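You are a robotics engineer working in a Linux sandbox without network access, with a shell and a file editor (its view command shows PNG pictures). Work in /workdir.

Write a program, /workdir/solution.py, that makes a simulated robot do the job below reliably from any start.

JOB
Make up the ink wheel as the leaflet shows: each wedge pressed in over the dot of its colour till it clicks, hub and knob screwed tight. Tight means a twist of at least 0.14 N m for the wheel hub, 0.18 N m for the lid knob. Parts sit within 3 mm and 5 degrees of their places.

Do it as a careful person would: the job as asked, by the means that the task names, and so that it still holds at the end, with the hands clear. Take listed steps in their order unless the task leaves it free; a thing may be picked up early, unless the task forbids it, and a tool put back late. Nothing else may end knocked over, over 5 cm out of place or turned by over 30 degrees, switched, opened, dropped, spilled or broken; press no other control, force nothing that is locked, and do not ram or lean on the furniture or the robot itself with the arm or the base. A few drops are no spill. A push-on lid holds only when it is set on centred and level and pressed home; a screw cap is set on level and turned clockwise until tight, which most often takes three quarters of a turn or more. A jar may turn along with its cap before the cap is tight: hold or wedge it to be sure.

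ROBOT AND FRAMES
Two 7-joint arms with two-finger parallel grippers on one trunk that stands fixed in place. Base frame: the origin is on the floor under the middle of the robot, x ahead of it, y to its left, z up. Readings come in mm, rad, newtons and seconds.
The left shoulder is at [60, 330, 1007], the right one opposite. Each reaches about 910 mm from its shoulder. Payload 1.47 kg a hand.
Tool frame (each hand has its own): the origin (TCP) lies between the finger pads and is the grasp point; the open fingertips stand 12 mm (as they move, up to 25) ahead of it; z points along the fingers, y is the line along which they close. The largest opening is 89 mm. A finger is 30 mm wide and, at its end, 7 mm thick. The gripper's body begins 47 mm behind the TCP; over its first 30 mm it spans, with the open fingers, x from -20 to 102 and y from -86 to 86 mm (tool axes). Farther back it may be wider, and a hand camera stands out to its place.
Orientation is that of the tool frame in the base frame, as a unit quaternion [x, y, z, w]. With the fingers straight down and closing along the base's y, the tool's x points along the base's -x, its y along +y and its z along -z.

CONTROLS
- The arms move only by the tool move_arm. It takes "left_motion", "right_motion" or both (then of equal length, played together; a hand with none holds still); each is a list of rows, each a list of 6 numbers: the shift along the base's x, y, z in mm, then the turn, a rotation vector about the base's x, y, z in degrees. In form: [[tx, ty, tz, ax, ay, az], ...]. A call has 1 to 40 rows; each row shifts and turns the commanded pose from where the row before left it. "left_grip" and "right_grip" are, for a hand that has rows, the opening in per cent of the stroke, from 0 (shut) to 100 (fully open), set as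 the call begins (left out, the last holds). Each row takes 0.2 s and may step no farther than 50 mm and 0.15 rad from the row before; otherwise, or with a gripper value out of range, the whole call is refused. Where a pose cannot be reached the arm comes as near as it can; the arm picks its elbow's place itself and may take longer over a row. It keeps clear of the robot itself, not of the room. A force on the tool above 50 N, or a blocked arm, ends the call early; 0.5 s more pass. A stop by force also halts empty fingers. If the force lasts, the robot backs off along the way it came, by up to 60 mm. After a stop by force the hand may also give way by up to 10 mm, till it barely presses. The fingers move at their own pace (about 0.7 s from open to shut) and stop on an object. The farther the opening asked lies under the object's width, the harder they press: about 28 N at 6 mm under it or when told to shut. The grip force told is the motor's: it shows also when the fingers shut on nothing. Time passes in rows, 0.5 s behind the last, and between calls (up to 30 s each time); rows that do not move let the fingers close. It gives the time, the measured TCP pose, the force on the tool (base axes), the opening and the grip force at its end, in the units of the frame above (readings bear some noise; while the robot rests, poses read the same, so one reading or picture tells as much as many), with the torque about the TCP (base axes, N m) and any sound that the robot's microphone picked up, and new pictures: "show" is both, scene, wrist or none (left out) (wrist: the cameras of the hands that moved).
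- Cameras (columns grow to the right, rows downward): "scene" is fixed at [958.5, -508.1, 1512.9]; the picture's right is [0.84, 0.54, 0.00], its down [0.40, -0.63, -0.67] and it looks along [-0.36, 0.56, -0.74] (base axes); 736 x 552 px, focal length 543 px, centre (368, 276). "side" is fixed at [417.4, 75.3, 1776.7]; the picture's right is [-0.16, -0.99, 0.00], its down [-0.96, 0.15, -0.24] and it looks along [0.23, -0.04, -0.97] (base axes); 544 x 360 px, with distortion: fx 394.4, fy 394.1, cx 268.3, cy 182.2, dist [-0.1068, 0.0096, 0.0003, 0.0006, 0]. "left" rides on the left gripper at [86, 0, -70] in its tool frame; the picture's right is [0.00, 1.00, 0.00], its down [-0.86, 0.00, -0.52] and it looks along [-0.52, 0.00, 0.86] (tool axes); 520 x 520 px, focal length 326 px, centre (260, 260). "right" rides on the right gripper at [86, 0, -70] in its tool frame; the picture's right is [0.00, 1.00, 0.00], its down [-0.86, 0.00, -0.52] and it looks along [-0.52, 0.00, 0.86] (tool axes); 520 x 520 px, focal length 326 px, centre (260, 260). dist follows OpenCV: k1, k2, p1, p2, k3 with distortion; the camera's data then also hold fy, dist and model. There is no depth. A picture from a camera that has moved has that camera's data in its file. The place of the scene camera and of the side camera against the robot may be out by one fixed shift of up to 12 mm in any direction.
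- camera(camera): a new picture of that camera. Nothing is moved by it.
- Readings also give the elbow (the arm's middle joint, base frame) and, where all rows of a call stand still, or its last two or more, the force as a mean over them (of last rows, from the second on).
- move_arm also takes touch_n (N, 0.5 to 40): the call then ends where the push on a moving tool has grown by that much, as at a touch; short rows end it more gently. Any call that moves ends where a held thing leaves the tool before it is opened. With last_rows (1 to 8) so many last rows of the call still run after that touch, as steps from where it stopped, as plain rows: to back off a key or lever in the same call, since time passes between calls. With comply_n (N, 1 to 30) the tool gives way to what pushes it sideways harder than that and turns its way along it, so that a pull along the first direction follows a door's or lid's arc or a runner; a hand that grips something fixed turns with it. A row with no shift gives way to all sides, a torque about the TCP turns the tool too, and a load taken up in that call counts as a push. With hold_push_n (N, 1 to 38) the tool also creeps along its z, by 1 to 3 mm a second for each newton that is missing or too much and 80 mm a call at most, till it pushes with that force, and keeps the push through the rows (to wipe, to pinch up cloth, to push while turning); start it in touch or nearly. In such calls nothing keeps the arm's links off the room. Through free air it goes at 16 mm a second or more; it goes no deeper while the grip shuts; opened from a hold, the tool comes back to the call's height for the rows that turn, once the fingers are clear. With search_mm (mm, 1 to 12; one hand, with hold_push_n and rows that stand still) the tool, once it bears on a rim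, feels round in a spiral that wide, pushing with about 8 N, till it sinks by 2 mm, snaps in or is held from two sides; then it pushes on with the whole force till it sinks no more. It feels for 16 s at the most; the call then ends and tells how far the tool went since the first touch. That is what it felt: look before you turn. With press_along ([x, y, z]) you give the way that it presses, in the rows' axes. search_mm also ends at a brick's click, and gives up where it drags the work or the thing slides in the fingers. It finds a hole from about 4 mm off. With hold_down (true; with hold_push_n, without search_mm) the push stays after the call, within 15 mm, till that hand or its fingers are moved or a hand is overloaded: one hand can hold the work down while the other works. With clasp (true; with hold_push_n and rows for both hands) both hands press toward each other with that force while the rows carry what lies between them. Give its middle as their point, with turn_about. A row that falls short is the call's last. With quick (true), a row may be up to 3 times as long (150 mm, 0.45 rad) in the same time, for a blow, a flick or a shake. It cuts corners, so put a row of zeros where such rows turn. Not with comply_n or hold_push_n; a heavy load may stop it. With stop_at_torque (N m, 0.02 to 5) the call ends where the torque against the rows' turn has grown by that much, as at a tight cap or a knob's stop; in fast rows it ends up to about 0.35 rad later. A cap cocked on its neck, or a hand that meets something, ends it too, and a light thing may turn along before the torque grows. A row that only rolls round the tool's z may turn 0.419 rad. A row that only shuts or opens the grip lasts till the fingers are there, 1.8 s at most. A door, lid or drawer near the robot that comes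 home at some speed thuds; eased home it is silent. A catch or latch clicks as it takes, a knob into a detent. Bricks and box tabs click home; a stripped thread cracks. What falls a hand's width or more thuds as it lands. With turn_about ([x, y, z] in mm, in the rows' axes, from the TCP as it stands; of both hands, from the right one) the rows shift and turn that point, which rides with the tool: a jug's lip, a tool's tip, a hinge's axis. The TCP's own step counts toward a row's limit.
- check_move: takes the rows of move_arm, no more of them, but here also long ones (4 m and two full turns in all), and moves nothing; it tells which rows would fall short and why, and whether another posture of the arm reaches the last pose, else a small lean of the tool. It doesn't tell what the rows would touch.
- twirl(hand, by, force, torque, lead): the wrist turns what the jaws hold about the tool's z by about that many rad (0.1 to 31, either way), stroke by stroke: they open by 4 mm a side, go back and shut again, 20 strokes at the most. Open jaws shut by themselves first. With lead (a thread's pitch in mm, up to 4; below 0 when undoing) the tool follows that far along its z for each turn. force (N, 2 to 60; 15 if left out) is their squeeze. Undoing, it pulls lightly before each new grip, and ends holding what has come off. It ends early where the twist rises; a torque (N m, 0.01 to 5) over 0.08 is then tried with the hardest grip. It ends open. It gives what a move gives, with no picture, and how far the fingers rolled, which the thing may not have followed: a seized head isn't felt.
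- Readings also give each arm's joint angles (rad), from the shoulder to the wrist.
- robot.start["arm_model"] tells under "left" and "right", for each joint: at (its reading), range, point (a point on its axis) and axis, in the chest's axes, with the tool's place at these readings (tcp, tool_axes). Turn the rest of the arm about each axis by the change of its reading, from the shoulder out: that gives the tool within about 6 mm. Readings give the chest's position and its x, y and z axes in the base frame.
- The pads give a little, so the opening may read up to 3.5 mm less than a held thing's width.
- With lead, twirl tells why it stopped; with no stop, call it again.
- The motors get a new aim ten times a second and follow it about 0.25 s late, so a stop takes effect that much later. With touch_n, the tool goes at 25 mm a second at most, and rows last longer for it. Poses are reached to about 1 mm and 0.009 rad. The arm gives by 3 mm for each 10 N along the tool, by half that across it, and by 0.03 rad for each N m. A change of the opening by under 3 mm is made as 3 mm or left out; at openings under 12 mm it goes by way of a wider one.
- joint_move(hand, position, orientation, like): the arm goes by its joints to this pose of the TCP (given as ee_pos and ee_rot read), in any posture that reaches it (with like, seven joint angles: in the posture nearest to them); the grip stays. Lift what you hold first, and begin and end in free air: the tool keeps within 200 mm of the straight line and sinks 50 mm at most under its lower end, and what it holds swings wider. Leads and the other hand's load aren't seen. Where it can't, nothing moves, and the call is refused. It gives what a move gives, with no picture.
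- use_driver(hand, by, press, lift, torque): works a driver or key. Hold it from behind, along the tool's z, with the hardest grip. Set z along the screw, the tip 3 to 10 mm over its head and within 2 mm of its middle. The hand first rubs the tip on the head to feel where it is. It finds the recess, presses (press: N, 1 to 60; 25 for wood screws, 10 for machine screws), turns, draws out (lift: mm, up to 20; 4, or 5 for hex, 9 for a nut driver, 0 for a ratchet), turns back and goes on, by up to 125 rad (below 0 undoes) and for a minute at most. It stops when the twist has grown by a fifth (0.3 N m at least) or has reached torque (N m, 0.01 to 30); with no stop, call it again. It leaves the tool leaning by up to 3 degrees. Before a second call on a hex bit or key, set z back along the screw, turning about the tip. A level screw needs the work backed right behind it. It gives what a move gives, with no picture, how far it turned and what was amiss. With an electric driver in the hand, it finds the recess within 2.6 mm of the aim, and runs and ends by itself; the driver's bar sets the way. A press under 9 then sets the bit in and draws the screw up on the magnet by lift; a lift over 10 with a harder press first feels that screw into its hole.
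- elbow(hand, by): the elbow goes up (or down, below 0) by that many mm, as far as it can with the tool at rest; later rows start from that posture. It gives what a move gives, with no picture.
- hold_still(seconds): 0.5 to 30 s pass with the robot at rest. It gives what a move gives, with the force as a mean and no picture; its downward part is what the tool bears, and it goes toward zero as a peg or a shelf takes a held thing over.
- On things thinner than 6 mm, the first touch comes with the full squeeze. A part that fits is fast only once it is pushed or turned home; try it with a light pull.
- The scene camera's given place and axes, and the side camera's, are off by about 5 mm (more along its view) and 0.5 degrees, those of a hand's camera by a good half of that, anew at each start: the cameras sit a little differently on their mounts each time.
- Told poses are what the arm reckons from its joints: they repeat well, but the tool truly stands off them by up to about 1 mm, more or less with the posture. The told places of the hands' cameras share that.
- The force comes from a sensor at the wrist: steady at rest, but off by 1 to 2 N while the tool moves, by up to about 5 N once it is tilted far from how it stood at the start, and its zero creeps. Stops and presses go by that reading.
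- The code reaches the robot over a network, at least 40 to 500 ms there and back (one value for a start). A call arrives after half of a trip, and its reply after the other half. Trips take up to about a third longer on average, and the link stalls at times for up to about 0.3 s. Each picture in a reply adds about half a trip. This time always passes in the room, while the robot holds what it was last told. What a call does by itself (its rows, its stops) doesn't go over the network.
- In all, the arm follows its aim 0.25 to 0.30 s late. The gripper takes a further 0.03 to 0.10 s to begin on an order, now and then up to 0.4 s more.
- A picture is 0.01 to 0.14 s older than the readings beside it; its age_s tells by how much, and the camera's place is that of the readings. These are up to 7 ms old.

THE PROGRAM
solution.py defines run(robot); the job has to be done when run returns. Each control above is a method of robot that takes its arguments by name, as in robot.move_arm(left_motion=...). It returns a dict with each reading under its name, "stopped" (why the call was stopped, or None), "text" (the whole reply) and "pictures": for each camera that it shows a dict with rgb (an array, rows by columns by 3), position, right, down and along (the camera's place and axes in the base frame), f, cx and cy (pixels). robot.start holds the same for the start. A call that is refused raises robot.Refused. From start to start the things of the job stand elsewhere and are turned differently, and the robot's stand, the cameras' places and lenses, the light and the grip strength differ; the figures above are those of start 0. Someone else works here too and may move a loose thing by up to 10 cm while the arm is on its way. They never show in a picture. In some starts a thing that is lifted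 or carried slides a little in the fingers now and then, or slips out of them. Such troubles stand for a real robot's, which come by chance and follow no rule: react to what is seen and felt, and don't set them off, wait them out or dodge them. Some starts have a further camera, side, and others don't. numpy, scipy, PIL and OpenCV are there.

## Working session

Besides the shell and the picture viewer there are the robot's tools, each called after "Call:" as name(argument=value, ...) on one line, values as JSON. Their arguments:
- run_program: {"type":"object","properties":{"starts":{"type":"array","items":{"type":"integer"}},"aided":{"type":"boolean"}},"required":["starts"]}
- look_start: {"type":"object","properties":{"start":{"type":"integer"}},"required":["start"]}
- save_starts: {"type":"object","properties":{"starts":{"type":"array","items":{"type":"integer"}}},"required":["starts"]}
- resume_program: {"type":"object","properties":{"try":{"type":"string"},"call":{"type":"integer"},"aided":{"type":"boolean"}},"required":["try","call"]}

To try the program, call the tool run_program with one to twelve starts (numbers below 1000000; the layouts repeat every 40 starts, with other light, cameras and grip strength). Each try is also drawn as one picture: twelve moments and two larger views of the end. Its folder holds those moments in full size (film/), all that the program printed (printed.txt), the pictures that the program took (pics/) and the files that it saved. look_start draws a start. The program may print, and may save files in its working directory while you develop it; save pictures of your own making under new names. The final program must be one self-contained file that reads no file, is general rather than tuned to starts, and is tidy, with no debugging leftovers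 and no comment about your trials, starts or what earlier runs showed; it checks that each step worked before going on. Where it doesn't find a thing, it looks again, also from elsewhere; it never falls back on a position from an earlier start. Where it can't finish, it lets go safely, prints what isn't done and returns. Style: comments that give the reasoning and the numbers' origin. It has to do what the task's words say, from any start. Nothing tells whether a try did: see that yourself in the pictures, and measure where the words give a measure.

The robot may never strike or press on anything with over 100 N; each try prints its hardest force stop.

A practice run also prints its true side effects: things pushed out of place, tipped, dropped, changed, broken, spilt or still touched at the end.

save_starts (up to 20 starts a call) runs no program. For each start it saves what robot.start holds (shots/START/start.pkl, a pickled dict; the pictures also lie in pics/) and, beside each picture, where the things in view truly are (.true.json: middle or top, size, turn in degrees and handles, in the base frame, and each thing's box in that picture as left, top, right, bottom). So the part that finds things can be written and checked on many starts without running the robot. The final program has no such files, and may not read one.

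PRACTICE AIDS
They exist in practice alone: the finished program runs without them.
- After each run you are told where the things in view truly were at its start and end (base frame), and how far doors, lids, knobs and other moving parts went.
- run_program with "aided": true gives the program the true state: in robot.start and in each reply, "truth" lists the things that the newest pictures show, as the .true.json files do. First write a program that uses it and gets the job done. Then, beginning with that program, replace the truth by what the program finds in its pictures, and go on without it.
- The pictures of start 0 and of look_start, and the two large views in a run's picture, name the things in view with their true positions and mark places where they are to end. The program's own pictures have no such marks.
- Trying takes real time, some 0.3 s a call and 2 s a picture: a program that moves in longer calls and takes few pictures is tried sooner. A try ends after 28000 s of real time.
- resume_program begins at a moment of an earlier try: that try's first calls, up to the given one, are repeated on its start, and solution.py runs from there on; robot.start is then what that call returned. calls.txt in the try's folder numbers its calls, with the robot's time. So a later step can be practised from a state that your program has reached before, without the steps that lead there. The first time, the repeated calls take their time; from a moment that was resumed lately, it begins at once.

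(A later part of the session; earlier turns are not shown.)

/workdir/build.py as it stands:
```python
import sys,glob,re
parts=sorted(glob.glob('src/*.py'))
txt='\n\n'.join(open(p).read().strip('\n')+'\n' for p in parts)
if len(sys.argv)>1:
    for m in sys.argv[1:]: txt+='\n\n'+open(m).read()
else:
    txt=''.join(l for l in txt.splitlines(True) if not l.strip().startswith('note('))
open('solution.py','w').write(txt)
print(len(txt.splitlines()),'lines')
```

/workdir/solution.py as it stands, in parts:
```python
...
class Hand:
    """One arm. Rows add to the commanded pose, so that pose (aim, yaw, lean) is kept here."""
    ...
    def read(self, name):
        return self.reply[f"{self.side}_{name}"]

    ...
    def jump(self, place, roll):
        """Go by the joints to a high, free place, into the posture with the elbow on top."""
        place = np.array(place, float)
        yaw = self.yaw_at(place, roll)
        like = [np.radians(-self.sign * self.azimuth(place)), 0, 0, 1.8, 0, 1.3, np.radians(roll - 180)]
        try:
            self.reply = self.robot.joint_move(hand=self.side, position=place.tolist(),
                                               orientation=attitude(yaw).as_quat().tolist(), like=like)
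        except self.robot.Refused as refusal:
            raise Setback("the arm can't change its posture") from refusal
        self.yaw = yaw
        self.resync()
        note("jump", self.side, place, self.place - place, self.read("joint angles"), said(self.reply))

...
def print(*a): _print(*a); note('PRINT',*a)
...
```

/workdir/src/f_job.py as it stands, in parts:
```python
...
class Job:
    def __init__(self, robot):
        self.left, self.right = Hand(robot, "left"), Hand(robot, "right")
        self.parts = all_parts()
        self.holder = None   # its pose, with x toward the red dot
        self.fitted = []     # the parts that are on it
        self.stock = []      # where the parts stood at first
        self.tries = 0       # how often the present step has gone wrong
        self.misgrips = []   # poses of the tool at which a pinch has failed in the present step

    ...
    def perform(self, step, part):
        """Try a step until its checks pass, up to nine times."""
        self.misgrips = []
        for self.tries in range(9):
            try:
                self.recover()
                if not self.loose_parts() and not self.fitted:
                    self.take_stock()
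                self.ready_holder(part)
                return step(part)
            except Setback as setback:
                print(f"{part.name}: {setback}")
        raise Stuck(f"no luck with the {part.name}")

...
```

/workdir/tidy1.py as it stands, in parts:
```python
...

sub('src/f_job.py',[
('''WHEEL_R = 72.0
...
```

Call:
run_program(starts=[1,6,17,24,29,33], aided=true)

```text
start 1: the program ran to its end; ended at 3021 s after 1214 calls; force stops 0; side effects: none; picture: runs/032_start1/film.png
truly, at the start (base frame, mm): round pad holder middle [615.0, -38.0, 759.0], turned -96.0 degrees; ink wedge middle [551.0, 262.0, 765.0], turned -100.0 degrees; ink wedge middle [638.0, 221.0, 765.0], turned -55.0 degrees; ink wedge middle [541.0, 137.0, 765.0], turned -10.0 degrees; ink wedge middle [648.0, 341.0, 765.0], turned 20.0 degrees; ink wedge middle [626.0, 104.0, 765.0], turned 65.0 degrees; ink wedge middle [541.0, 203.0, 765.0], turned -70.0 degrees; ink wedge middle [630.0, 282.0, 765.0], turned -40.0 degrees; ink wedge middle [555.0, 328.0, 765.0], turned 5.0 degrees; ink wedge middle [619.0, 159.0, 765.0], turned 50.0 degrees; wheel lid middle [613.0, -343.0, 773.0], turned -89.0 degrees; wheel hub middle [656.0, -219.0, 781.0], turned -59.0 degrees; lid knob middle [582.0, -166.0, 764.0], turned 79.0 degrees; ink wedge tray middle [590.0, 230.0, 755.0], turned -95.0 degrees; lid tray middle [612.0, -308.0, 755.0], turned -89.0 degrees
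truly, at the end (base frame, mm): round pad holder middle [611.0, -29.0, 759.0], turned 167.0 degrees; ink wedge middle [601.0, -71.0, 765.0], turned 167.0 degrees; ink wedge middle [571.0, -58.0, 765.0], turned 168.0 degrees; ink wedge middle [566.0, -29.0, 765.0], turned 167.0 degrees; ink wedge middle [577.0, 7.0, 765.0], turned 167.0 degrees; ink wedge middle [600.0, 18.0, 765.0], turned 167.0 degrees; ink wedge middle [641.0, 8.0, 765.0], turned 167.0 degrees; ink wedge middle [657.0, -11.0, 765.0], turned 167.0 degrees; ink wedge middle [651.0, -49.0, 765.0], turned 167.0 degrees; ink wedge middle [635.0, -72.0, 765.0], turned 167.0 degrees; wheel lid middle [611.0, -29.0, 783.0], turned 57.0 degrees; wheel hub middle [611.0, -29.0, 786.0], turned -37.0 degrees; lid knob middle [611.0, -29.0, 810.0], turned 99.0 degrees; lid tray middle [612.0, -308.0, 755.0], turned -89.0 degrees; ink wedge tray middle [590.0, 230.0, 755.0], turned -95.0 degrees
yellow wedge: DROPPED swing 0
orange wedge: DROPPED swing 0
red wedge: DROPPED swing 0
blue wedge: DROPPED swing 0
teal wedge: DROPPED swing 0
green wedge: DROPPED swing 0
brown wedge: DROPPED swing 0
pink wedge: DROPPED swing 0
pink wedge: the fingers landed on something
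purple wedge: DROPPED swing 0
wheel hub: DROPPED swing 0
lid: DROPPED swing 0
lid knob: DROPPED swing 0
The ink wheel is made up.

start 6: the program ran to its end; ended at 3744 s after 1341 calls; force stops 0; side effects: none; picture: runs/032_start6/film.png
truly, at the start (base frame, mm): round pad holder middle [638.0, -8.0, 759.0], turned 85.0 degrees; ink wedge middle [568.0, 319.0, 765.0], turned -103.0 degrees; ink wedge middle [653.0, 273.0, 765.0], turned -58.0 degrees; ink wedge middle [551.0, 196.0, 765.0], turned -13.0 degrees; ink wedge middle [670.0, 393.0, 765.0], turned 17.0 degrees; ink wedge middle [634.0, 157.0, 765.0], turned 62.0 degrees; ink wedge middle [555.0, 262.0, 765.0], turned -73.0 degrees; ink wedge middle [649.0, 335.0, 765.0], turned -43.0 degrees; ink wedge middle [553.0, 398.0, 765.0], turned -80.0 degrees; ink wedge middle [631.0, 213.0, 765.0], turned 47.0 degrees; wheel lid middle [579.0, -327.0, 773.0], turned 164.0 degrees; wheel hub middle [629.0, -180.0, 781.0], turned -93.0 degrees; lid knob middle [550.0, -194.0, 764.0], turned -82.0 degrees; ink wedge tray middle [606.0, 286.0, 755.0], turned -98.0 degrees; lid tray middle [602.0, -295.0, 755.0], turned -91.0 degrees
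truly, at the end (base frame, mm): round pad holder middle [644.0, -4.0, 759.0], turned -72.0 degrees; ink wedge middle [685.0, 9.0, 765.0], turned -72.0 degrees; ink wedge middle [690.0, -24.0, 765.0], turned -72.0 degrees; ink wedge middle [667.0, -42.0, 765.0], turned -72.0 degrees; ink wedge middle [630.0, -51.0, 765.0], turned -72.0 degrees; ink wedge middle [610.0, -37.0, 765.0], turned -72.0 degrees; ink wedge middle [597.0, 3.0, 765.0], turned -72.0 degrees; ink wedge middle [605.0, 27.0, 765.0], turned -73.0 degrees; ink wedge middle [641.0, 41.0, 765.0], turned -73.0 degrees; ink wedge middle [669.0, 39.0, 765.0], turned -72.0 degrees; wheel lid middle [644.0, -3.0, 783.0], turned 4.0 degrees; wheel hub middle [644.0, -4.0, 786.0], turned 118.0 degrees; lid knob middle [644.0, -4.0, 810.0], turned -21.0 degrees; lid tray middle [602.0, -295.0, 755.0], turned -91.0 degrees; ink wedge tray middle [606.0, 286.0, 755.0], turned -98.0 degrees; rocker blotter middle [780.0, -415.0, 778.0], turned -84.0 degrees
yellow wedge: DROPPED swing 0
orange wedge: DROPPED swing 0
red wedge: DROPPED swing 0
blue wedge: DROPPED swing 0
teal wedge: DROPPED swing 0
green wedge: DROPPED swing 0
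brown wedge: DROPPED swing 0
pink wedge: DROPPED swing 0
purple wedge: DROPPED swing 0
wheel hub: DROPPED swing 0
lid: DROPPED swing 0
lid knob: DROPPED swing 0
The ink wheel is made up.

start 17: the program ran to its end; ended at 2926 s after 1174 calls; force stops 0; side effects: none; picture: runs/032_start17/film.png
truly, at the start (base frame, mm): round pad holder middle [735.0, -17.0, 759.0], turned 24.0 degrees; ink wedge middle [677.0, 362.0, 765.0], turned -98.0 degrees; ink wedge middle [765.0, 323.0, 765.0], turned -54.0 degrees; ink wedge middle [662.0, 217.0, 765.0], turned -106.0 degrees; ink wedge middle [772.0, 444.0, 765.0], turned 21.0 degrees; ink wedge middle [756.0, 206.0, 765.0], turned 66.0 degrees; ink wedge middle [637.0, 281.0, 765.0], turned 177.0 degrees; ink wedge middle [756.0, 384.0, 765.0], turned -39.0 degrees; ink wedge middle [669.0, 445.0, 765.0], turned -105.0 degrees; ink wedge middle [748.0, 262.0, 765.0], turned 51.0 degrees; wheel lid middle [683.0, -365.0, 773.0], turned 18.0 degrees; wheel hub middle [746.0, -194.0, 781.0], turned -93.0 degrees; lid knob middle [686.0, -204.0, 764.0], turned 157.0 degrees; lid tray middle [698.0, -301.0, 755.0], turned -93.0 degrees
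truly, at the end (base frame, mm): round pad holder middle [687.0, -18.0, 759.0], turned -80.0 degrees; ink wedge middle [729.0, -11.0, 765.0], turned -80.0 degrees; ink wedge middle [729.0, -44.0, 765.0], turned -80.0 degrees; ink wedge middle [705.0, -59.0, 765.0], turned -80.0 degrees; ink wedge middle [667.0, -62.0, 765.0], turned -81.0 degrees; ink wedge middle [648.0, -46.0, 765.0], turned -80.0 degrees; ink wedge middle [641.0, -4.0, 765.0], turned -80.0 degrees; ink wedge middle [653.0, 18.0, 765.0], turned -80.0 degrees; ink wedge middle [690.0, 27.0, 765.0], turned -81.0 degrees; ink wedge middle [718.0, 21.0, 765.0], turned -80.0 degrees; wheel lid middle [687.0, -18.0, 783.0], turned 92.0 degrees; wheel hub middle [687.0, -18.0, 786.0], turned 38.0 degrees; lid knob middle [687.0, -18.0, 810.0], turned -146.0 degrees; lid tray middle [698.0, -301.0, 755.0], turned -93.0 degrees; ink wedge tray middle [717.0, 332.0, 755.0], turned -94.0 degrees
yellow wedge: DROPPED swing 0
yellow wedge: it slipped out of the fingers
orange wedge: DROPPED swing 0
red wedge: DROPPED swing 0
red wedge: the fingers landed on something
blue wedge: DROPPED swing 0
teal wedge: DROPPED swing 0
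green wedge: DROPPED swing 0
brown wedge: DROPPED swing 0
pink wedge: DROPPED swing 0
purple wedge: DROPPED swing 0
wheel hub: DROPPED swing 0
lid: DROPPED swing 0
lid knob: DROPPED swing 0
The ink wheel is made up.

start 24: the program ran to its end; ended at 2828 s after 1217 calls; force stops 0; side effects: none; picture: runs/032_start24/film.png
truly, at the start (base frame, mm): round pad holder middle [551.0, 76.0, 759.0], turned -100.0 degrees; ink wedge middle [483.0, 404.0, 765.0], turned 9.0 degrees; ink wedge middle [611.0, 378.0, 765.0], turned -38.0 degrees; ink wedge middle [541.0, 238.0, 765.0], turned 12.0 degrees; ink wedge middle [585.0, 496.0, 765.0], turned 37.0 degrees; ink wedge middle [633.0, 262.0, 765.0], turned 82.0 degrees; ink wedge middle [522.0, 333.0, 765.0], turned -53.0 degrees; ink wedge middle [586.0, 434.0, 765.0], turned -23.0 degrees; ink wedge middle [487.0, 492.0, 765.0], turned -15.0 degrees; ink wedge middle [610.0, 314.0, 765.0], turned 67.0 degrees; wheel lid middle [555.0, -303.0, 773.0], turned 37.0 degrees; wheel hub middle [564.0, -104.0, 781.0], turned -170.0 degrees; lid knob middle [464.0, -117.0, 764.0], turned -105.0 degrees; ink wedge tray middle [562.0, 373.0, 755.0], turned -78.0 degrees; lid tray middle [537.0, -235.0, 755.0], turned -96.0 degrees; invoice middle [805.0, -175.0, 750.0], its own corners [[696.0, -107.0, 750.0], [704.0, -255.0, 750.0], [914.0, -244.0, 750.0], [906.0, -96.0, 750.0]], 100% lying open
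truly, at the end (base frame, mm): round pad holder middle [557.0, 79.0, 759.0], turned -162.0 degrees; ink wedge middle [570.0, 38.0, 765.0], turned -162.0 degrees; ink wedge middle [537.0, 33.0, 765.0], turned -162.0 degrees; ink wedge middle [518.0, 55.0, 765.0], turned -162.0 degrees; ink wedge middle [510.0, 93.0, 765.0], turned -163.0 degrees; ink wedge middle [524.0, 113.0, 765.0], turned -162.0 degrees; ink wedge middle [564.0, 126.0, 765.0], turned -163.0 degrees; ink wedge middle [587.0, 117.0, 765.0], turned -162.0 degrees; ink wedge middle [602.0, 82.0, 765.0], turned -163.0 degrees; ink wedge middle [599.0, 53.0, 765.0], turned -162.0 degrees; wheel lid middle [557.0, 79.0, 783.0], turned 116.0 degrees; wheel hub middle [557.0, 79.0, 786.0], turned -113.0 degrees; lid knob middle [557.0, 79.0, 810.0], turned -59.0 degrees; ink wedge tray middle [562.0, 373.0, 755.0], turned -78.0 degrees; lid tray middle [538.0, -235.0, 755.0], turned -96.0 degrees; rocker blotter middle [730.0, -365.0, 778.0], turned -84.0 degrees
yellow wedge: DROPPED swing 0
orange wedge: DROPPED swing 0
red wedge: DROPPED swing 0
blue wedge: DROPPED swing 0
teal wedge: the fingers landed on something
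teal wedge: DROPPED swing 0
green wedge: DROPPED swing 0
brown wedge: DROPPED swing 0
pink wedge: DROPPED swing 0
pink wedge: the fingers did not close on it
pink wedge: it slipped out of the fingers
purple wedge: DROPPED swing 0
wheel hub: DROPPED swing 0
lid: DROPPED swing 0
lid knob: DROPPED swing 0
The ink wheel is made up.

start 29: the program ran to its end; ended at 3035 s after 1264 calls; force stops 0; side effects: none; picture: runs/032_start29/film.png
truly, at the start (base frame, mm): round pad holder middle [699.0, -3.0, 759.0], turned 86.0 degrees; ink wedge middle [644.0, 308.0, 765.0], turned -93.0 degrees; ink wedge middle [737.0, 279.0, 765.0], turned -48.0 degrees; ink wedge middle [618.0, 179.0, 765.0], turned 28.0 degrees; ink wedge middle [706.0, 421.0, 765.0], turned 115.0 degrees; ink wedge middle [739.0, 162.0, 765.0], turned 72.0 degrees; ink wedge middle [617.0, 240.0, 765.0], turned -89.0 degrees; ink wedge middle [721.0, 339.0, 765.0], turned -33.0 degrees; ink wedge middle [618.0, 409.0, 765.0], turned -65.0 degrees; ink wedge middle [726.0, 216.0, 765.0], turned 57.0 degrees; wheel lid middle [707.0, -318.0, 773.0], turned 99.0 degrees; wheel hub middle [738.0, -163.0, 781.0], turned -30.0 degrees; lid knob middle [584.0, -258.0, 759.0], turned 112.0 degrees; ink wedge tray middle [688.0, 282.0, 755.0], turned -88.0 degrees; lid tray middle [713.0, -293.0, 755.0], turned -87.0 degrees
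truly, at the end (base frame, mm): round pad holder middle [680.0, 7.0, 759.0], turned -76.0 degrees; ink wedge middle [722.0, 18.0, 765.0], turned -76.0 degrees; ink wedge middle [724.0, -16.0, 765.0], turned -76.0 degrees; ink wedge middle [701.0, -32.0, 765.0], turned -76.0 degrees; ink wedge middle [663.0, -39.0, 765.0], turned -76.0 degrees; ink wedge middle [644.0, -23.0, 765.0], turned -76.0 degrees; ink wedge middle [633.0, 18.0, 765.0], turned -76.0 degrees; ink wedge middle [644.0, 40.0, 765.0], turned -76.0 degrees; ink wedge middle [680.0, 52.0, 765.0], turned -77.0 degrees; ink wedge middle [708.0, 48.0, 765.0], turned -76.0 degrees; wheel lid middle [680.0, 7.0, 783.0], turned -96.0 degrees; wheel hub middle [680.0, 7.0, 786.0], turned 171.0 degrees; lid knob middle [680.0, 7.0, 810.0], turned -86.0 degrees; ink wedge tray middle [688.0, 282.0, 755.0], turned -88.0 degrees; lid tray middle [713.0, -293.0, 755.0], turned -87.0 degrees
yellow wedge: DROPPED swing 0
orange wedge: DROPPED swing 0
red wedge: DROPPED swing 0
blue wedge: DROPPED swing 0
teal wedge: DROPPED swing 0
green wedge: DROPPED swing 0
brown wedge: DROPPED swing 0
pink wedge: DROPPED swing 0
purple wedge: DROPPED swing 0
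wheel hub: DROPPED swing 0
lid: DROPPED swing 0
lid knob: the fingers landed on something
lid knob: the fingers landed on something
lid knob: DROPPED swing 0
The ink wheel is made up.

start 33: the program ran to its end; ended at 3202 s after 1210 calls; force stops 0; side effects: none; picture: runs/032_start33/film.png
truly, at the start (base frame, mm): round pad holder middle [697.0, 51.0, 759.0], turned -99.0 degrees; ink wedge middle [652.0, 401.0, 765.0], turned -101.0 degrees; ink wedge middle [738.0, 358.0, 765.0], turned -56.0 degrees; ink wedge middle [639.0, 276.0, 765.0], turned -11.0 degrees; ink wedge middle [750.0, 478.0, 765.0], turned 19.0 degrees; ink wedge middle [723.0, 241.0, 765.0], turned 64.0 degrees; ink wedge middle [640.0, 342.0, 765.0], turned -71.0 degrees; ink wedge middle [732.0, 419.0, 765.0], turned -41.0 degrees; ink wedge middle [657.0, 467.0, 765.0], turned 4.0 degrees; ink wedge middle [718.0, 297.0, 765.0], turned 49.0 degrees; wheel lid middle [710.0, -311.0, 773.0], turned -115.0 degrees; wheel hub middle [739.0, -122.0, 781.0], turned 23.0 degrees; lid knob middle [665.0, -171.0, 764.0], turned -100.0 degrees; lid tray middle [692.0, -254.0, 755.0], turned -88.0 degrees
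truly, at the end (base frame, mm): round pad holder middle [654.0, 36.0, 759.0], turned -138.0 degrees; ink wedge middle [682.0, 4.0, 765.0], turned -138.0 degrees; ink wedge middle [654.0, -14.0, 765.0], turned -138.0 degrees; ink wedge middle [628.0, -1.0, 765.0], turned -138.0 degrees; ink wedge middle [605.0, 29.0, 765.0], turned -138.0 degrees; ink wedge middle [609.0, 54.0, 765.0], turned -138.0 degrees; ink wedge middle [641.0, 82.0, 765.0], turned -138.0 degrees; ink wedge middle [665.0, 84.0, 765.0], turned -138.0 degrees; ink wedge middle [693.0, 57.0, 765.0], turned -137.0 degrees; ink wedge middle [703.0, 31.0, 765.0], turned -137.0 degrees; wheel lid middle [653.0, 36.0, 783.0], turned -176.0 degrees; wheel hub middle [654.0, 36.0, 786.0], turned -177.0 degrees; lid knob middle [654.0, 36.0, 810.0], turned -26.0 degrees; ink wedge tray middle [690.0, 368.0, 755.0], turned -96.0 degrees; lid tray middle [693.0, -254.0, 755.0], turned -88.0 degrees
yellow wedge: DROPPED swing 0
orange wedge: DROPPED swing 0
red wedge: DROPPED swing 0
blue wedge: DROPPED swing 0
teal wedge: DROPPED swing 0
green wedge: DROPPED swing 0
brown wedge: DROPPED swing 0
pink wedge: DROPPED swing 0
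purple wedge: DROPPED swing 0
wheel hub: DROPPED swing 0
lid: DROPPED swing 0
lid knob: DROPPED swing 0
The ink wheel is made up.
```

```bash
cd /workdir && python3 - <<'EOF'
p='src/f_job.py'; s=open(p).read()
a='''            except Setback as setback:
                print(f"withdrawing: {setback}")
'''
b='''            except (Setback, self.left.robot.Refused) as setback:
                print(f"withdrawing: {setback}")
'''
assert a in s
open(p,'w').write(s.replace(a,b))
EOF
python3 build.py && grep -n -i -E 'note\(|trial|\bstarts?\b.*#|#.*\b(start|run|try|tries)\b|debug|truth|open\(' solution.py; sed -n 1,30p solution.py; grep -n -B3 -A3 -E '^# (Seeing|The hands|The job|The loose parts|The parts)' solution.py | head -70; awk 'length>120' solution.py | wc -l
```

```text
1609 lines
336:    trials = np.stack(np.meshgrid(*ranges), -1).reshape(-1, len(spans))
337:    columns = np.rint(share.shape[1] // 2 + 2 * trials @ rates.T).astype(int)
338:    return moved(pose, spans, trials[share[np.arange(len(share)), columns].sum(1).argmax()])
498:    """Whether a wedge that seems to stand about level at this pose is in truth upside down.
1347:                # Each try comes from another side, in case a neighbour is in the way.
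"""Make up the ink wheel: nine wedges with the left hand, then hub, lid and knob with the right.

Every part is found by laying a model of its edges on the hand cameras' pictures. The pockets leave
under 1 mm of play, so each camera's mount is first calibrated on the holder, and the last millimetres
are made by touch. Each step is checked; after a setback the step looks again and starts over.

Lengths are in mm, angles in degrees, forces in N, twists in N m. Poses are 4 x 4 matrices.
"""
from collections import namedtuple
from itertools import product

import cv2
import numpy as np
from scipy.optimize import least_squares
from scipy.spatial.transform import Rotation

TABLE = 750.0  # the table's top, by touch
TRAY = 755.0   # the trays' floor; their rims are 5 mm higher
OPEN = 88.9    # the fingers' widest gap
SPARE = 8.0    # reach that is kept in hand, since the arm's model is good to about 6 mm


# Geometry

def heading(angle):
    """The level unit vector(s) at this many degrees from +x."""
    a = np.radians(angle)
    return np.stack([np.cos(a), np.sin(a), 0 * a], -1)


82-    return np.array(points + [[102, y, -37] for y in (-25, 25)])
83-
84-
85:# The parts' shapes. All sizes are measured in close pictures; heights count from a part's own foot.
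86-
87-POCKET_R = 43.0     # a seated wedge's middle, from the holder's axis
88-POCKET_Z = 4.6      # the pockets' floor
--
214-KNOB = drum(13.6, 0, 14.3) + ring(13.6, 0, count=36) + ring(3, 0, count=10)
215-
216-
217:# Seeing
218-
219-class View:
220-    """One picture of a hand's camera. mount is that camera's error of place and axes."""
--
466-    return least_squares(misfit, np.zeros(9 + 3 * len(views))).x[:6]
467-
468-
469:# The loose parts
470-
471-# Tones of the inks in the order of their dots, clockwise; measured on wedges in light and shade.
472-INKS = {"red": (2.09, -0.19, -1.35), "orange": (1.27, -1.56, -1.2), "yellow": (0.35, -2.36, -0.95),
--
692-    return parts
693-
694-
695:# The hands
696-
697-DOWN = Rotation.from_quat([0, 1, 0, 0])
698-STILL = [0.0] * 6
--
900-        return View(picture, self.pose, self.gap, self.mount)
901-
902-
903:# The job
904-
905-WHEEL_R = 72.0  # the lid's radius; the holder's is 2 mm less
906-SEATED_TOP = TABLE + POCKET_Z + WEDGE_TOP
0
```

```bash
cd /workdir && sed -i 's/\btrials\b/candidates/g' src/c_vision.py && python3 - <<'EOF'
p='src/f_job.py'; s=open(p).read()
s=s.replace('self.left.robot.Refused','self.robot.Refused')
a='''        self.left, self.right = Hand(robot, "left"), Hand(robot, "right")
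'''
assert a in s
s=s.replace(a,'        self.robot = robot\n'+a)
open(p,'w').write(s)
EOF
python3 build.py && python3 -c "import solution" && awk 'length>120' solution.py | wc -l && md5sum solution.py && cp solution.py final_v1.py
```

```text
1610 lines
0
222a85a07f7c127f16eefbb4620eb00e  solution.py
```

Call:
run_program(starts=[41,46,52,64,66,68,70,71,73,74,75,76])

```text
start 41: the program ran to its end; ended at 1140 s after 540 calls; force stops 0; side effects: none; picture: runs/033_start41/film.png
truly, at the start (base frame, mm): round pad holder middle [615.0, -38.0, 759.0], turned -96.0 degrees; ink wedge middle [551.0, 262.0, 765.0], turned -100.0 degrees; ink wedge middle [638.0, 221.0, 765.0], turned -55.0 degrees; ink wedge middle [541.0, 137.0, 765.0], turned -10.0 degrees; ink wedge middle [648.0, 341.0, 765.0], turned 20.0 degrees; ink wedge middle [626.0, 104.0, 765.0], turned 65.0 degrees; ink wedge middle [541.0, 203.0, 765.0], turned -70.0 degrees; ink wedge middle [630.0, 282.0, 765.0], turned -40.0 degrees; ink wedge middle [555.0, 328.0, 765.0], turned 5.0 degrees; ink wedge middle [619.0, 159.0, 765.0], turned 50.0 degrees; wheel lid middle [613.0, -343.0, 773.0], turned -89.0 degrees; wheel hub middle [656.0, -219.0, 781.0], turned -59.0 degrees; lid knob middle [582.0, -166.0, 764.0], turned 79.0 degrees; ink wedge tray middle [590.0, 230.0, 755.0], turned -95.0 degrees; lid tray middle [612.0, -308.0, 755.0], turned -89.0 degrees
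truly, at the end (base frame, mm): round pad holder middle [602.0, -26.0, 759.0], turned -143.0 degrees; ink wedge middle [628.0, -61.0, 765.0], turned -143.0 degrees; ink wedge middle [598.0, -76.0, 765.0], turned -143.0 degrees; ink wedge middle [574.0, -61.0, 765.0], turned -143.0 degrees; ink wedge middle [553.0, -29.0, 765.0], turned -143.0 degrees; ink wedge middle [560.0, -5.0, 765.0], turned -143.0 degrees; ink wedge middle [593.0, 21.0, 765.0], turned -143.0 degrees; ink wedge middle [618.0, 20.0, 765.0], turned -143.0 degrees; ink wedge middle [643.0, -9.0, 765.0], turned -143.0 degrees; ink wedge middle [651.0, -36.0, 765.0], turned -143.0 degrees; wheel lid middle [603.0, -27.0, 783.0], turned -31.0 degrees; wheel hub middle [602.0, -26.0, 786.0], turned -29.0 degrees; lid knob middle [602.0, -26.0, 810.0], turned 103.0 degrees; lid tray middle [612.0, -308.0, 755.0], turned -89.0 degrees; ink wedge tray middle [590.0, 230.0, 755.0], turned -95.0 degrees; rocker blotter middle [780.0, -465.0, 778.0], turned -84.0 degrees
The ink wheel is made up.

start 46: the program ran to its end; ended at 1158 s after 584 calls; force stops 0; side effects: none; picture: runs/033_start46/film.png
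truly, at the start (base frame, mm): round pad holder middle [638.0, -8.0, 759.0], turned 85.0 degrees; ink wedge middle [568.0, 319.0, 765.0], turned -103.0 degrees; ink wedge middle [653.0, 273.0, 765.0], turned -58.0 degrees; ink wedge middle [551.0, 196.0, 765.0], turned -13.0 degrees; ink wedge middle [670.0, 393.0, 765.0], turned 17.0 degrees; ink wedge middle [634.0, 157.0, 765.0], turned 62.0 degrees; ink wedge middle [555.0, 262.0, 765.0], turned -73.0 degrees; ink wedge middle [649.0, 335.0, 765.0], turned -43.0 degrees; ink wedge middle [553.0, 398.0, 765.0], turned -80.0 degrees; ink wedge middle [631.0, 213.0, 765.0], turned 47.0 degrees; wheel lid middle [579.0, -327.0, 773.0], turned 164.0 degrees; wheel hub middle [629.0, -180.0, 781.0], turned -93.0 degrees; lid knob middle [550.0, -194.0, 764.0], turned -82.0 degrees; lid tray middle [602.0, -295.0, 755.0], turned -91.0 degrees
truly, at the end (base frame, mm): round pad holder middle [640.0, -3.0, 759.0], turned 157.0 degrees; ink wedge middle [623.0, -43.0, 765.0], turned 157.0 degrees; ink wedge middle [595.0, -25.0, 765.0], turned 157.0 degrees; ink wedge middle [596.0, 4.0, 765.0], turned 157.0 degrees; ink wedge middle [613.0, 38.0, 765.0], turned 157.0 degrees; ink wedge middle [637.0, 44.0, 765.0], turned 157.0 degrees; ink wedge middle [676.0, 28.0, 765.0], turned 157.0 degrees; ink wedge middle [688.0, 6.0, 765.0], turned 157.0 degrees; ink wedge middle [676.0, -30.0, 765.0], turned 157.0 degrees; ink wedge middle [655.0, -51.0, 765.0], turned 157.0 degrees; wheel lid middle [640.0, -4.0, 783.0], turned -153.0 degrees; wheel hub middle [640.0, -3.0, 786.0], turned -80.0 degrees; lid knob middle [640.0, -3.0, 810.0], turned -71.0 degrees; lid tray middle [602.0, -295.0, 755.0], turned -91.0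 degrees; ink wedge tray middle [606.0, 285.0, 755.0], turned -98.0 degrees; rocker blotter middle [780.0, -415.0, 778.0], turned -84.0 degrees
The ink wheel is made up.

start 52: the program ran to its end; ended at 1407 s after 605 calls; force stops 0; side effects: none; picture: runs/033_start52/film.png
truly, at the start (base frame, mm): round pad holder middle [633.0, -32.0, 759.0], turned -74.0 degrees; ink wedge middle [482.0, 300.0, 765.0], turned -95.0 degrees; ink wedge middle [572.0, 267.0, 765.0], turned -50.0 degrees; ink wedge middle [483.0, 175.0, 765.0], turned -5.0 degrees; ink wedge middle [571.0, 388.0, 765.0], turned 25.0 degrees; ink wedge middle [570.0, 149.0, 765.0], turned 70.0 degrees; ink wedge middle [477.0, 241.0, 765.0], turned -65.0 degrees; ink wedge middle [559.0, 327.0, 765.0], turned -35.0 degrees; ink wedge middle [492.0, 400.0, 765.0], turned -85.0 degrees; ink wedge middle [559.0, 204.0, 765.0], turned 55.0 degrees; wheel lid middle [534.0, -405.0, 773.0], turned 179.0 degrees; wheel hub middle [608.0, -214.0, 781.0], turned -48.0 degrees; lid knob middle [520.0, -264.0, 764.0], turned 62.0 degrees; ink wedge tray middle [524.0, 272.0, 755.0], turned -90.0 degrees; lid tray middle [561.0, -346.0, 755.0], turned -94.0 degrees
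truly, at the end (base frame, mm): round pad holder middle [574.0, -90.0, 759.0], turned -141.0 degrees; ink wedge middle [601.0, -124.0, 765.0], turned -141.0 degrees; ink wedge middle [571.0, -140.0, 765.0], turned -141.0 degrees; ink wedge middle [546.0, -126.0, 765.0], turned -141.0 degrees; ink wedge middle [525.0, -95.0, 765.0], turned -141.0 degrees; ink wedge middle [530.0, -71.0, 765.0], turned -141.0 degrees; ink wedge middle [563.0, -44.0, 765.0], turned -141.0 degrees; ink wedge middle [588.0, -44.0, 765.0], turned -141.0 degrees; ink wedge middle [614.0, -72.0, 765.0], turned -141.0 degrees; ink wedge middle [623.0, -99.0, 765.0], turned -141.0 degrees; wheel lid middle [574.0, -90.0, 783.0], turned -136.0 degrees; wheel hub middle [574.0, -90.0, 786.0], turned -40.0 degrees; lid knob middle [574.0, -90.0, 810.0], turned 73.0 degrees; lid tray middle [561.0, -346.0, 755.0], turned -94.0 degrees; ink wedge tray middle [524.0, 272.0, 755.0], turned -90.0 degrees; rocker blotter middle [730.0, -465.0, 778.0], turned -84.0 degrees
yellow wedge: the holder is not where it was
The ink wheel is made up.

start 64: the program ran to its end; ended at 1329 s after 600 calls; force stops 0; side effects: none; picture: runs/033_start64/film.png
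truly, at the start (base frame, mm): round pad holder middle [551.0, 76.0, 759.0], turned -100.0 degrees; ink wedge middle [483.0, 404.0, 765.0], turned 9.0 degrees; ink wedge middle [611.0, 378.0, 765.0], turned -38.0 degrees; ink wedge middle [541.0, 238.0, 765.0], turned 12.0 degrees; ink wedge middle [585.0, 496.0, 765.0], turned 37.0 degrees; ink wedge middle [633.0, 262.0, 765.0], turned 82.0 degrees; ink wedge middle [522.0, 333.0, 765.0], turned -53.0 degrees; ink wedge middle [585.0, 434.0, 765.0], turned -23.0 degrees; ink wedge middle [487.0, 492.0, 765.0], turned -15.0 degrees; ink wedge middle [610.0, 314.0, 765.0], turned 67.0 degrees; wheel lid middle [556.0, -303.0, 773.0], turned 37.0 degrees; wheel hub middle [564.0, -104.0, 781.0], turned -170.0 degrees; lid knob middle [464.0, -117.0, 764.0], turned -105.0 degrees; lid tray middle [537.0, -235.0, 755.0], turned -95.0 degrees
truly, at the end (base frame, mm): round pad holder middle [557.0, 80.0, 759.0], turned -166.0 degrees; ink wedge middle [568.0, 38.0, 765.0], turned -166.0 degrees; ink wedge middle [534.0, 36.0, 765.0], turned -166.0 degrees; ink wedge middle [518.0, 59.0, 765.0], turned -166.0 degrees; ink wedge middle [511.0, 97.0, 765.0], turned -166.0 degrees; ink wedge middle [526.0, 116.0, 765.0], turned -166.0 degrees; ink wedge middle [567.0, 127.0, 765.0], turned -166.0 degrees; ink wedge middle [590.0, 117.0, 765.0], turned -166.0 degrees; ink wedge middle [602.0, 80.0, 765.0], turned -166.0 degrees; ink wedge middle [598.0, 52.0, 765.0], turned -165.0 degrees; wheel lid middle [558.0, 79.0, 783.0], turned 86.0 degrees; wheel hub middle [557.0, 80.0, 786.0], turned -160.0 degrees; lid knob middle [557.0, 80.0, 810.0], turned -98.0 degrees; ink wedge tray middle [562.0, 373.0, 755.0],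 turned -78.0 degrees; lid tray middle [538.0, -233.0, 755.0], turned -96.0 degrees; rocker blotter middle [730.0, -365.0, 778.0], turned -84.0 degrees
pink wedge: it slipped out of the fingers
The ink wheel is made up.

start 66: the program ran to its end; ended at 1277 s after 583 calls; force stops 0; side effects: none; picture: runs/033_start66/film.png
truly, at the start (base frame, mm): round pad holder middle [619.0, 3.0, 759.0], turned -13.0 degrees; ink wedge middle [489.0, 307.0, 765.0], turned -156.0 degrees; ink wedge middle [604.0, 290.0, 765.0], turned -38.0 degrees; ink wedge middle [441.0, 108.0, 760.0], turned 132.0 degrees; ink wedge middle [578.0, 408.0, 765.0], turned 37.0 degrees; ink wedge middle [626.0, 175.0, 765.0], turned 82.0 degrees; ink wedge middle [516.0, 245.0, 765.0], turned -53.0 degrees; ink wedge middle [579.0, 346.0, 765.0], turned -23.0 degrees; ink wedge middle [449.0, 368.0, 765.0], turned 135.0 degrees; ink wedge middle [604.0, 226.0, 765.0], turned 67.0 degrees; wheel lid middle [582.0, -388.0, 773.0], turned 171.0 degrees; wheel hub middle [549.0, -176.0, 781.0], turned -80.0 degrees; lid knob middle [515.0, -249.0, 764.0], turned 101.0 degrees; lid tray middle [555.0, -303.0, 755.0], turned -84.0 degrees; ink wedge tray middle [555.0, 285.0, 755.0], turned -78.0 degrees
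truly, at the end (base frame, mm): round pad holder middle [618.0, 13.0, 759.0], turned -62.0 degrees; ink wedge middle [656.0, 33.0, 765.0], turned -62.0 degrees; ink wedge middle [667.0, 2.0, 765.0], turned -62.0 degrees; ink wedge middle [648.0, -20.0, 765.0], turned -62.0 degrees; ink wedge middle [613.0, -36.0, 765.0], turned -62.0 degrees; ink wedge middle [590.0, -26.0, 765.0], turned -62.0 degrees; ink wedge middle [571.0, 12.0, 765.0], turned -62.0 degrees; ink wedge middle [575.0, 36.0, 765.0], turned -62.0 degrees; ink wedge middle [607.0, 57.0, 765.0], turned -62.0 degrees; ink wedge middle [636.0, 60.0, 765.0], turned -62.0 degrees; wheel lid middle [619.0, 13.0, 783.0], turned -121.0 degrees; wheel hub middle [618.0, 13.0, 786.0], turned -56.0 degrees; lid knob middle [618.0, 13.0, 810.0], turned 136.0 degrees; lid tray middle [555.0, -303.0, 755.0], turned -84.0 degrees; ink wedge tray middle [555.0, 285.0, 755.0], turned -78.0 degrees; rocker blotter middle [730.0, -415.0, 778.0], turned -84.0 degrees
orange wedge: the fingers landed on something
The ink wheel is made up.

start 68: the program ran to its end; ended at 1582 s after 755 calls; force stops 0; side effects: none; picture: runs/033_start68/film.png
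truly, at the start (base frame, mm): round pad holder middle [697.0, -146.0, 759.0], turned 167.0 degrees; ink wedge middle [631.0, 181.0, 765.0], turned -101.0 degrees; ink wedge middle [718.0, 138.0, 765.0], turned -56.0 degrees; ink wedge middle [579.0, 21.0, 765.0], turned -9.0 degrees; ink wedge middle [729.0, 259.0, 765.0], turned 19.0 degrees; ink wedge middle [703.0, 22.0, 765.0], turned 64.0 degrees; ink wedge middle [584.0, 89.0, 765.0], turned 14.0 degrees; ink wedge middle [711.0, 200.0, 765.0], turned -41.0 degrees; ink wedge middle [611.0, 253.0, 765.0], turned -151.0 degrees; ink wedge middle [698.0, 78.0, 765.0], turned 49.0 degrees; wheel lid middle [654.0, -403.0, 773.0], turned -5.0 degrees; wheel hub middle [674.0, -281.0, 781.0], turned -62.0 degrees; lid knob middle [582.0, -277.0, 764.0], turned -20.0 degrees; lid tray middle [659.0, -418.0, 755.0], turned -89.0 degrees
truly, at the end (base frame, mm): round pad holder middle [640.0, -102.0, 759.0], turned -108.0 degrees; ink wedge middle [681.0, -115.0, 765.0], turned -108.0 degrees; ink wedge middle [666.0, -145.0, 765.0], turned -108.0 degrees; ink wedge middle [638.0, -147.0, 765.0], turned -108.0 degrees; ink wedge middle [602.0, -133.0, 765.0], turned -108.0 degrees; ink wedge middle [593.0, -110.0, 765.0], turned -107.0 degrees; ink wedge middle [606.0, -69.0, 765.0], turned -107.0 degrees; ink wedge middle [626.0, -55.0, 765.0], turned -108.0 degrees; ink wedge middle [664.0, -64.0, 765.0], turned -108.0 degrees; ink wedge middle [686.0, -82.0, 765.0], turned -107.0 degrees; wheel lid middle [641.0, -102.0, 783.0], turned 13.0 degrees; wheel hub middle [640.0, -102.0, 786.0], turned -67.0 degrees; lid knob middle [640.0, -102.0, 810.0], turned -31.0 degrees; lid tray middle [659.0, -418.0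, 755.0], turned -89.0 degrees; ink wedge tray middle [670.0, 149.0, 755.0], turned -96.0 degrees
yellow wedge: it slipped out of the fingers
pink wedge: it slipped out of the fingers
The ink wheel is made up.

start 70: the program ran to its end; ended at 1368 s after 651 calls; force stops 0; side effects: none; picture: runs/033_start70/film.png
truly, at the start (base frame, mm): round pad holder middle [639.0, -73.0, 759.0], turned -103.0 degrees; ink wedge middle [507.0, 316.0, 765.0], turned 116.0 degrees; ink wedge middle [624.0, 263.0, 765.0], turned -53.0 degrees; ink wedge middle [530.0, 177.0, 765.0], turned -8.0 degrees; ink wedge middle [630.0, 384.0, 765.0], turned 22.0 degrees; ink wedge middle [642.0, 128.0, 765.0], turned -85.0 degrees; ink wedge middle [527.0, 243.0, 765.0], turned -68.0 degrees; ink wedge middle [614.0, 324.0, 765.0], turned -38.0 degrees; ink wedge middle [496.0, 409.0, 765.0], turned 120.0 degrees; ink wedge middle [607.0, 201.0, 765.0], turned 52.0 degrees; wheel lid middle [537.0, -444.0, 773.0], turned -35.0 degrees; wheel hub middle [597.0, -269.0, 781.0], turned -32.0 degrees; lid knob middle [463.0, -271.0, 764.0], turned -147.0 degrees; lid tray middle [524.0, -362.0, 755.0], turned -91.0 degrees; ink wedge tray middle [575.0, 271.0, 755.0], turned -93.0 degrees
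truly, at the end (base frame, mm): round pad holder middle [648.0, -66.0, 759.0], turned -87.0 degrees; ink wedge middle [691.0, -64.0, 765.0], turned -87.0 degrees; ink wedge middle [687.0, -97.0, 765.0], turned -87.0 degrees; ink wedge middle [661.0, -109.0, 765.0], turned -87.0 degrees; ink wedge middle [623.0, -108.0, 765.0], turned -87.0 degrees; ink wedge middle [607.0, -89.0, 765.0], turned -87.0 degrees; ink wedge middle [605.0, -47.0, 765.0], turned -87.0 degrees; ink wedge middle [619.0, -26.0, 765.0], turned -87.0 degrees; ink wedge middle [657.0, -22.0, 765.0], turned -88.0 degrees; ink wedge middle [684.0, -31.0, 765.0], turned -87.0 degrees; wheel lid middle [649.0, -66.0, 783.0], turned 18.0 degrees; wheel hub middle [648.0, -66.0, 786.0], turned -17.0 degrees; lid knob middle [648.0, -66.0, 810.0], turned -146.0 degrees; lid tray middle [524.0, -362.0, 755.0], turned -91.0 degrees; ink wedge tray middle [575.0, 271.0, 755.0], turned -93.0 degrees; rocker blotter middle [730.0, -465.0, 778.0], turned -84.0 degrees
truly, parts that move: seal press die slides from 0 (shut) to 4 (open) mm: -0 at the start, -0 to -0 on the way, -0 at the end
yellow wedge: it slipped out of the fingers
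The ink wheel is made up.

start 71: the program ran to its end; ended at 1402 s after 663 calls; force stops 0; side effects: none; picture: runs/033_start71/film.png
truly, at the start (base frame, mm): round pad holder middle [683.0, 41.0, 759.0], turned -23.0 degrees; ink wedge middle [632.0, 351.0, 765.0], turned -90.0 degrees; ink wedge middle [725.0, 325.0, 765.0], turned -45.0 degrees; ink wedge middle [622.0, 187.0, 765.0], turned 147.0 degrees; ink wedge middle [714.0, 446.0, 765.0], turned 30.0 degrees; ink wedge middle [732.0, 208.0, 765.0], turned 75.0 degrees; ink wedge middle [612.0, 263.0, 765.0], turned -51.0 degrees; ink wedge middle [707.0, 384.0, 765.0], turned -30.0 degrees; ink wedge middle [624.0, 417.0, 765.0], turned 15.0 degrees; ink wedge middle [717.0, 262.0, 765.0], turned 60.0 degrees; wheel lid middle [650.0, -309.0, 773.0], turned -88.0 degrees; wheel hub middle [723.0, -171.0, 781.0], turned -3.0 degrees; lid knob middle [573.0, -203.0, 764.0], turned -175.0 degrees; ink wedge tray middle [676.0, 326.0, 755.0], turned -85.0 degrees
truly, at the end (base frame, mm): round pad holder middle [673.0, 23.0, 759.0], turned -74.0 degrees; ink wedge middle [714.0, 35.0, 765.0], turned -74.0 degrees; ink wedge middle [718.0, 2.0, 765.0], turned -74.0 degrees; ink wedge middle [695.0, -16.0, 765.0], turned -74.0 degrees; ink wedge middle [658.0, -24.0, 765.0], turned -74.0 degrees; ink wedge middle [638.0, -9.0, 765.0], turned -74.0 degrees; ink wedge middle [626.0, 32.0, 765.0], turned -74.0 degrees; ink wedge middle [635.0, 55.0, 765.0], turned -74.0 degrees; ink wedge middle [671.0, 68.0, 765.0], turned -75.0 degrees; ink wedge middle [700.0, 65.0, 765.0], turned -74.0 degrees; wheel lid middle [673.0, 23.0, 783.0], turned -45.0 degrees; wheel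 hub middle [673.0, 23.0, 786.0], turned 16.0 degrees; lid knob middle [673.0, 23.0, 810.0], turned -158.0 degrees; lid tray middle [649.0, -274.0, 755.0], turned -88.0 degrees; ink wedge tray middle [676.0, 326.0, 755.0], turned -85.0 degrees
The ink wheel is made up.

start 73: the program ran to its end; ended at 1517 s after 689 calls; force stops 0; side effects: none; picture: runs/033_start73/film.png
truly, at the start (base frame, mm): round pad holder middle [697.0, 51.0, 759.0], turned -99.0 degrees; ink wedge middle [651.0, 401.0, 765.0], turned -101.0 degrees; ink wedge middle [738.0, 358.0, 765.0], turned -56.0 degrees; ink wedge middle [639.0, 276.0, 765.0], turned -11.0 degrees; ink wedge middle [750.0, 478.0, 765.0], turned 19.0 degrees; ink wedge middle [723.0, 241.0, 765.0], turned 64.0 degrees; ink wedge middle [640.0, 342.0, 765.0], turned -71.0 degrees; ink wedge middle [732.0, 419.0, 765.0], turned -41.0 degrees; ink wedge middle [657.0, 467.0, 765.0], turned 4.0 degrees; ink wedge middle [718.0, 297.0, 765.0], turned 49.0 degrees; wheel lid middle [710.0, -310.0, 773.0], turned -115.0 degrees; wheel hub middle [739.0, -122.0, 781.0], turned 23.0 degrees; lid knob middle [665.0, -171.0, 764.0], turned -100.0 degrees; ink wedge tray middle [690.0, 368.0, 755.0], turned -96.0 degrees
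truly, at the end (base frame, mm): round pad holder middle [658.0, 31.0, 759.0], turned -77.0 degrees; ink wedge middle [700.0, 41.0, 765.0], turned -77.0 degrees; ink wedge middle [702.0, 8.0, 765.0], turned -77.0 degrees; ink wedge middle [679.0, -9.0, 765.0], turned -77.0 degrees; ink wedge middle [641.0, -15.0, 765.0], turned -77.0 degrees; ink wedge middle [622.0, 1.0, 765.0], turned -77.0 degrees; ink wedge middle [612.0, 42.0, 765.0], turned -77.0 degrees; ink wedge middle [622.0, 65.0, 765.0], turned -77.0 degrees; ink wedge middle [659.0, 76.0, 765.0], turned -77.0 degrees; ink wedge middle [687.0, 72.0, 765.0], turned -76.0 degrees; wheel lid middle [659.0, 31.0, 783.0], turned -66.0 degrees; wheel hub middle [658.0, 31.0, 786.0], turned 37.0 degrees; lid knob middle [658.0, 31.0, 810.0], turned -82.0 degrees; ink wedge tray middle [690.0, 368.0, 755.0], turned -96.0 degrees; lid tray middle [693.0, -254.0, 755.0], turned -88.0 degrees
pink wedge: it slipped out of the fingers
The ink wheel is made up.

start 74: the program ran to its end; ended at 1406 s after 635 calls; force stops 0; side effects: none; picture: runs/033_start74/film.png
truly, at the start (base frame, mm): round pad holder middle [635.0, -73.0, 759.0], turned 24.0 degrees; ink wedge middle [554.0, 279.0, 765.0], turned -179.0 degrees; ink wedge middle [670.0, 217.0, 765.0], turned -61.0 degrees; ink wedge middle [565.0, 144.0, 765.0], turned -16.0 degrees; ink wedge middle [707.0, 349.0, 765.0], turned 102.0 degrees; ink wedge middle [646.0, 102.0, 765.0], turned 59.0 degrees; ink wedge middle [572.0, 210.0, 765.0], turned -76.0 degrees; ink wedge middle [669.0, 279.0, 765.0], turned -46.0 degrees; ink wedge middle [585.0, 340.0, 765.0], turned -76.0 degrees; ink wedge middle [645.0, 158.0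, 765.0], turned 44.0 degrees; wheel lid middle [602.0, -450.0, 773.0], turned -175.0 degrees; wheel hub middle [542.0, -310.0, 781.0], turned 77.0 degrees; lid knob middle [489.0, -476.0, 764.0], turned -17.0 degrees; lid tray middle [576.0, -417.0, 755.0], turned -91.0 degrees; rocker blotter middle [780.0, -515.0, 778.0], turned -84.0 degrees; invoice middle [855.0, -325.0, 750.0], its own corners [[746.0, -257.0, 750.0], [754.0, -404.0, 750.0], [964.0, -393.0, 750.0], [956.0, -246.0, 750.0]], 100% lying open
truly, at the end (base frame, mm): round pad holder middle [642.0, -61.0, 759.0], turned -68.0 degrees; ink wedge middle [682.0, -45.0, 765.0], turned -68.0 degrees; ink wedge middle [689.0, -77.0, 765.0], turned -68.0 degrees; ink wedge middle [668.0, -97.0, 765.0], turned -68.0 degrees; ink wedge middle [632.0, -109.0, 765.0], turned -68.0 degrees; ink wedge middle [610.0, -97.0, 765.0], turned -68.0 degrees; ink wedge middle [594.0, -58.0, 765.0], turned -68.0 degrees; ink wedge middle [601.0, -34.0, 765.0], turned -68.0 degrees; ink wedge middle [635.0, -17.0, 765.0], turned -68.0 degrees; ink wedge middle [664.0, -16.0, 765.0], turned -68.0 degrees; wheel lid middle [642.0, -61.0, 783.0], turned -109.0 degrees; wheel hub middle [642.0, -61.0, 786.0], turned 115.0 degrees; lid knob middle [642.0, -61.0, 810.0], turned 41.0 degrees; lid tray middle [575.0, -416.0, 755.0], turned -91.0 degrees; ink wedge tray middle [624.0, 231.0, 755.0], turned -101.0 degrees
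truly, parts that move: seal press lever turns from 0 (shut) to 31 (open) degrees: -0 at the start, -0 to -0 on the way, -0 at the end
The ink wheel is made up.

start 75: the program ran to its end; ended at 1458 s after 692 calls; force stops 0; side effects: none; picture: runs/033_start75/film.png
truly, at the start (base frame, mm): round pad holder middle [714.0, 26.0, 759.0], turned -5.0 degrees; ink wedge middle [663.0, 391.0, 765.0], turned 112.0 degrees; ink wedge middle [768.0, 311.0, 765.0], turned -63.0 degrees; ink wedge middle [615.0, 230.0, 765.0], turned 48.0 degrees; ink wedge middle [793.0, 430.0, 765.0], turned 12.0 degrees; ink wedge middle [765.0, 172.0, 765.0], turned -42.0 degrees; ink wedge middle [669.0, 307.0, 765.0], turned -78.0 degrees; ink wedge middle [768.0, 373.0, 765.0], turned -48.0 degrees; ink wedge middle [705.0, 463.0, 765.0], turned 76.0 degrees; ink wedge middle [741.0, 253.0, 765.0], turned 42.0 degrees; wheel lid middle [718.0, -297.0, 773.0], turned -88.0 degrees; wheel hub middle [726.0, -125.0, 781.0], turned 161.0 degrees; lid knob middle [628.0, -140.0, 764.0], turned -155.0 degrees; lid tray middle [717.0, -262.0, 755.0], turned -88.0 degrees; ink wedge tray middle [721.0, 327.0, 755.0], turned -103.0 degrees
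truly, at the end (base frame, mm): round pad holder middle [676.0, 17.0, 759.0], turned -83.0 degrees; ink wedge middle [719.0, 21.0, 765.0], turned -83.0 degrees; ink wedge middle [717.0, -12.0, 765.0], turned -83.0 degrees; ink wedge middle [692.0, -26.0, 765.0], turned -84.0 degrees; ink wedge middle [653.0, -27.0, 765.0], turned -84.0 degrees; ink wedge middle [636.0, -9.0, 765.0], turned -83.0 degrees; ink wedge middle [631.0, 33.0, 765.0], turned -84.0 degrees; ink wedge middle [644.0, 54.0, 765.0], turned -84.0 degrees; ink wedge middle [682.0, 61.0, 765.0], turned -84.0 degrees; ink wedge middle [709.0, 54.0, 765.0], turned -83.0 degrees; wheel lid middle [676.0, 17.0, 783.0], turned -48.0 degrees; wheel hub middle [676.0, 17.0, 786.0], turned 167.0 degrees; lid knob middle [676.0, 17.0, 810.0], turned -146.0 degrees; ink wedge tray middle [721.0, 327.0, 755.0], turned -103.0 degrees; lid tray middle [717.0, -262.0, 755.0], turned -88.0 degrees
teal wedge: the fingers landed on something
The ink wheel is made up.

start 76: the program ran to its end; ended at 1510 s after 684 calls; force stops 0; side effects: none; picture: runs/033_start76/film.png
truly, at the start (base frame, mm): round pad holder middle [691.0, -43.0, 759.0], turned -72.0 degrees; ink wedge middle [610.0, 269.0, 765.0], turned -96.0 degrees; ink wedge middle [700.0, 234.0, 765.0], turned -51.0 degrees; ink wedge middle [570.0, 103.0, 765.0], turned 24.0 degrees; ink wedge middle [702.0, 355.0, 765.0], turned 24.0 degrees; ink wedge middle [695.0, 116.0, 765.0], turned 69.0 degrees; ink wedge middle [604.0, 210.0, 765.0], turned -66.0 degrees; ink wedge middle [689.0, 294.0, 765.0], turned -36.0 degrees; ink wedge middle [600.0, 365.0, 765.0], turned 102.0 degrees; ink wedge middle [686.0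, 172.0, 765.0], turned 54.0 degrees; wheel lid middle [636.0, -405.0, 773.0], turned 125.0 degrees; wheel hub middle [651.0, -212.0, 781.0], turned -115.0 degrees; lid knob middle [557.0, -240.0, 764.0], turned -52.0 degrees; ink wedge tray middle [652.0, 240.0, 755.0], turned -91.0 degrees; lid tray middle [653.0, -337.0, 755.0], turned -84.0 degrees
truly, at the end (base frame, mm): round pad holder middle [697.0, -65.0, 759.0], turned -90.0 degrees; ink wedge middle [740.0, -65.0, 765.0], turned -90.0 degrees; ink wedge middle [735.0, -98.0, 765.0], turned -90.0 degrees; ink wedge middle [708.0, -108.0, 765.0], turned -90.0 degrees; ink wedge middle [670.0, -105.0, 765.0], turned -90.0 degrees; ink wedge middle [654.0, -86.0, 765.0], turned -90.0 degrees; ink wedge middle [654.0, -44.0, 765.0], turned -90.0 degrees; ink wedge middle [670.0, -24.0, 765.0], turned -90.0 degrees; ink wedge middle [708.0, -21.0, 765.0], turned -90.0 degrees; ink wedge middle [734.0, -32.0, 765.0], turned -90.0 degrees; wheel lid middle [697.0, -64.0, 783.0], turned -171.0 degrees; wheel hub middle [697.0, -65.0, 786.0], turned -111.0 degrees; lid knob middle [697.0, -65.0, 810.0], turned -49.0 degrees; lid tray middle [653.0, -337.0, 755.0], turned -84.0 degrees; ink wedge tray middle [652.0, 240.0, 755.0], turned -91.0 degrees
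red wedge: the fingers did not close on it
lid: it has slid in the fingers
The ink wheel is made up.
```

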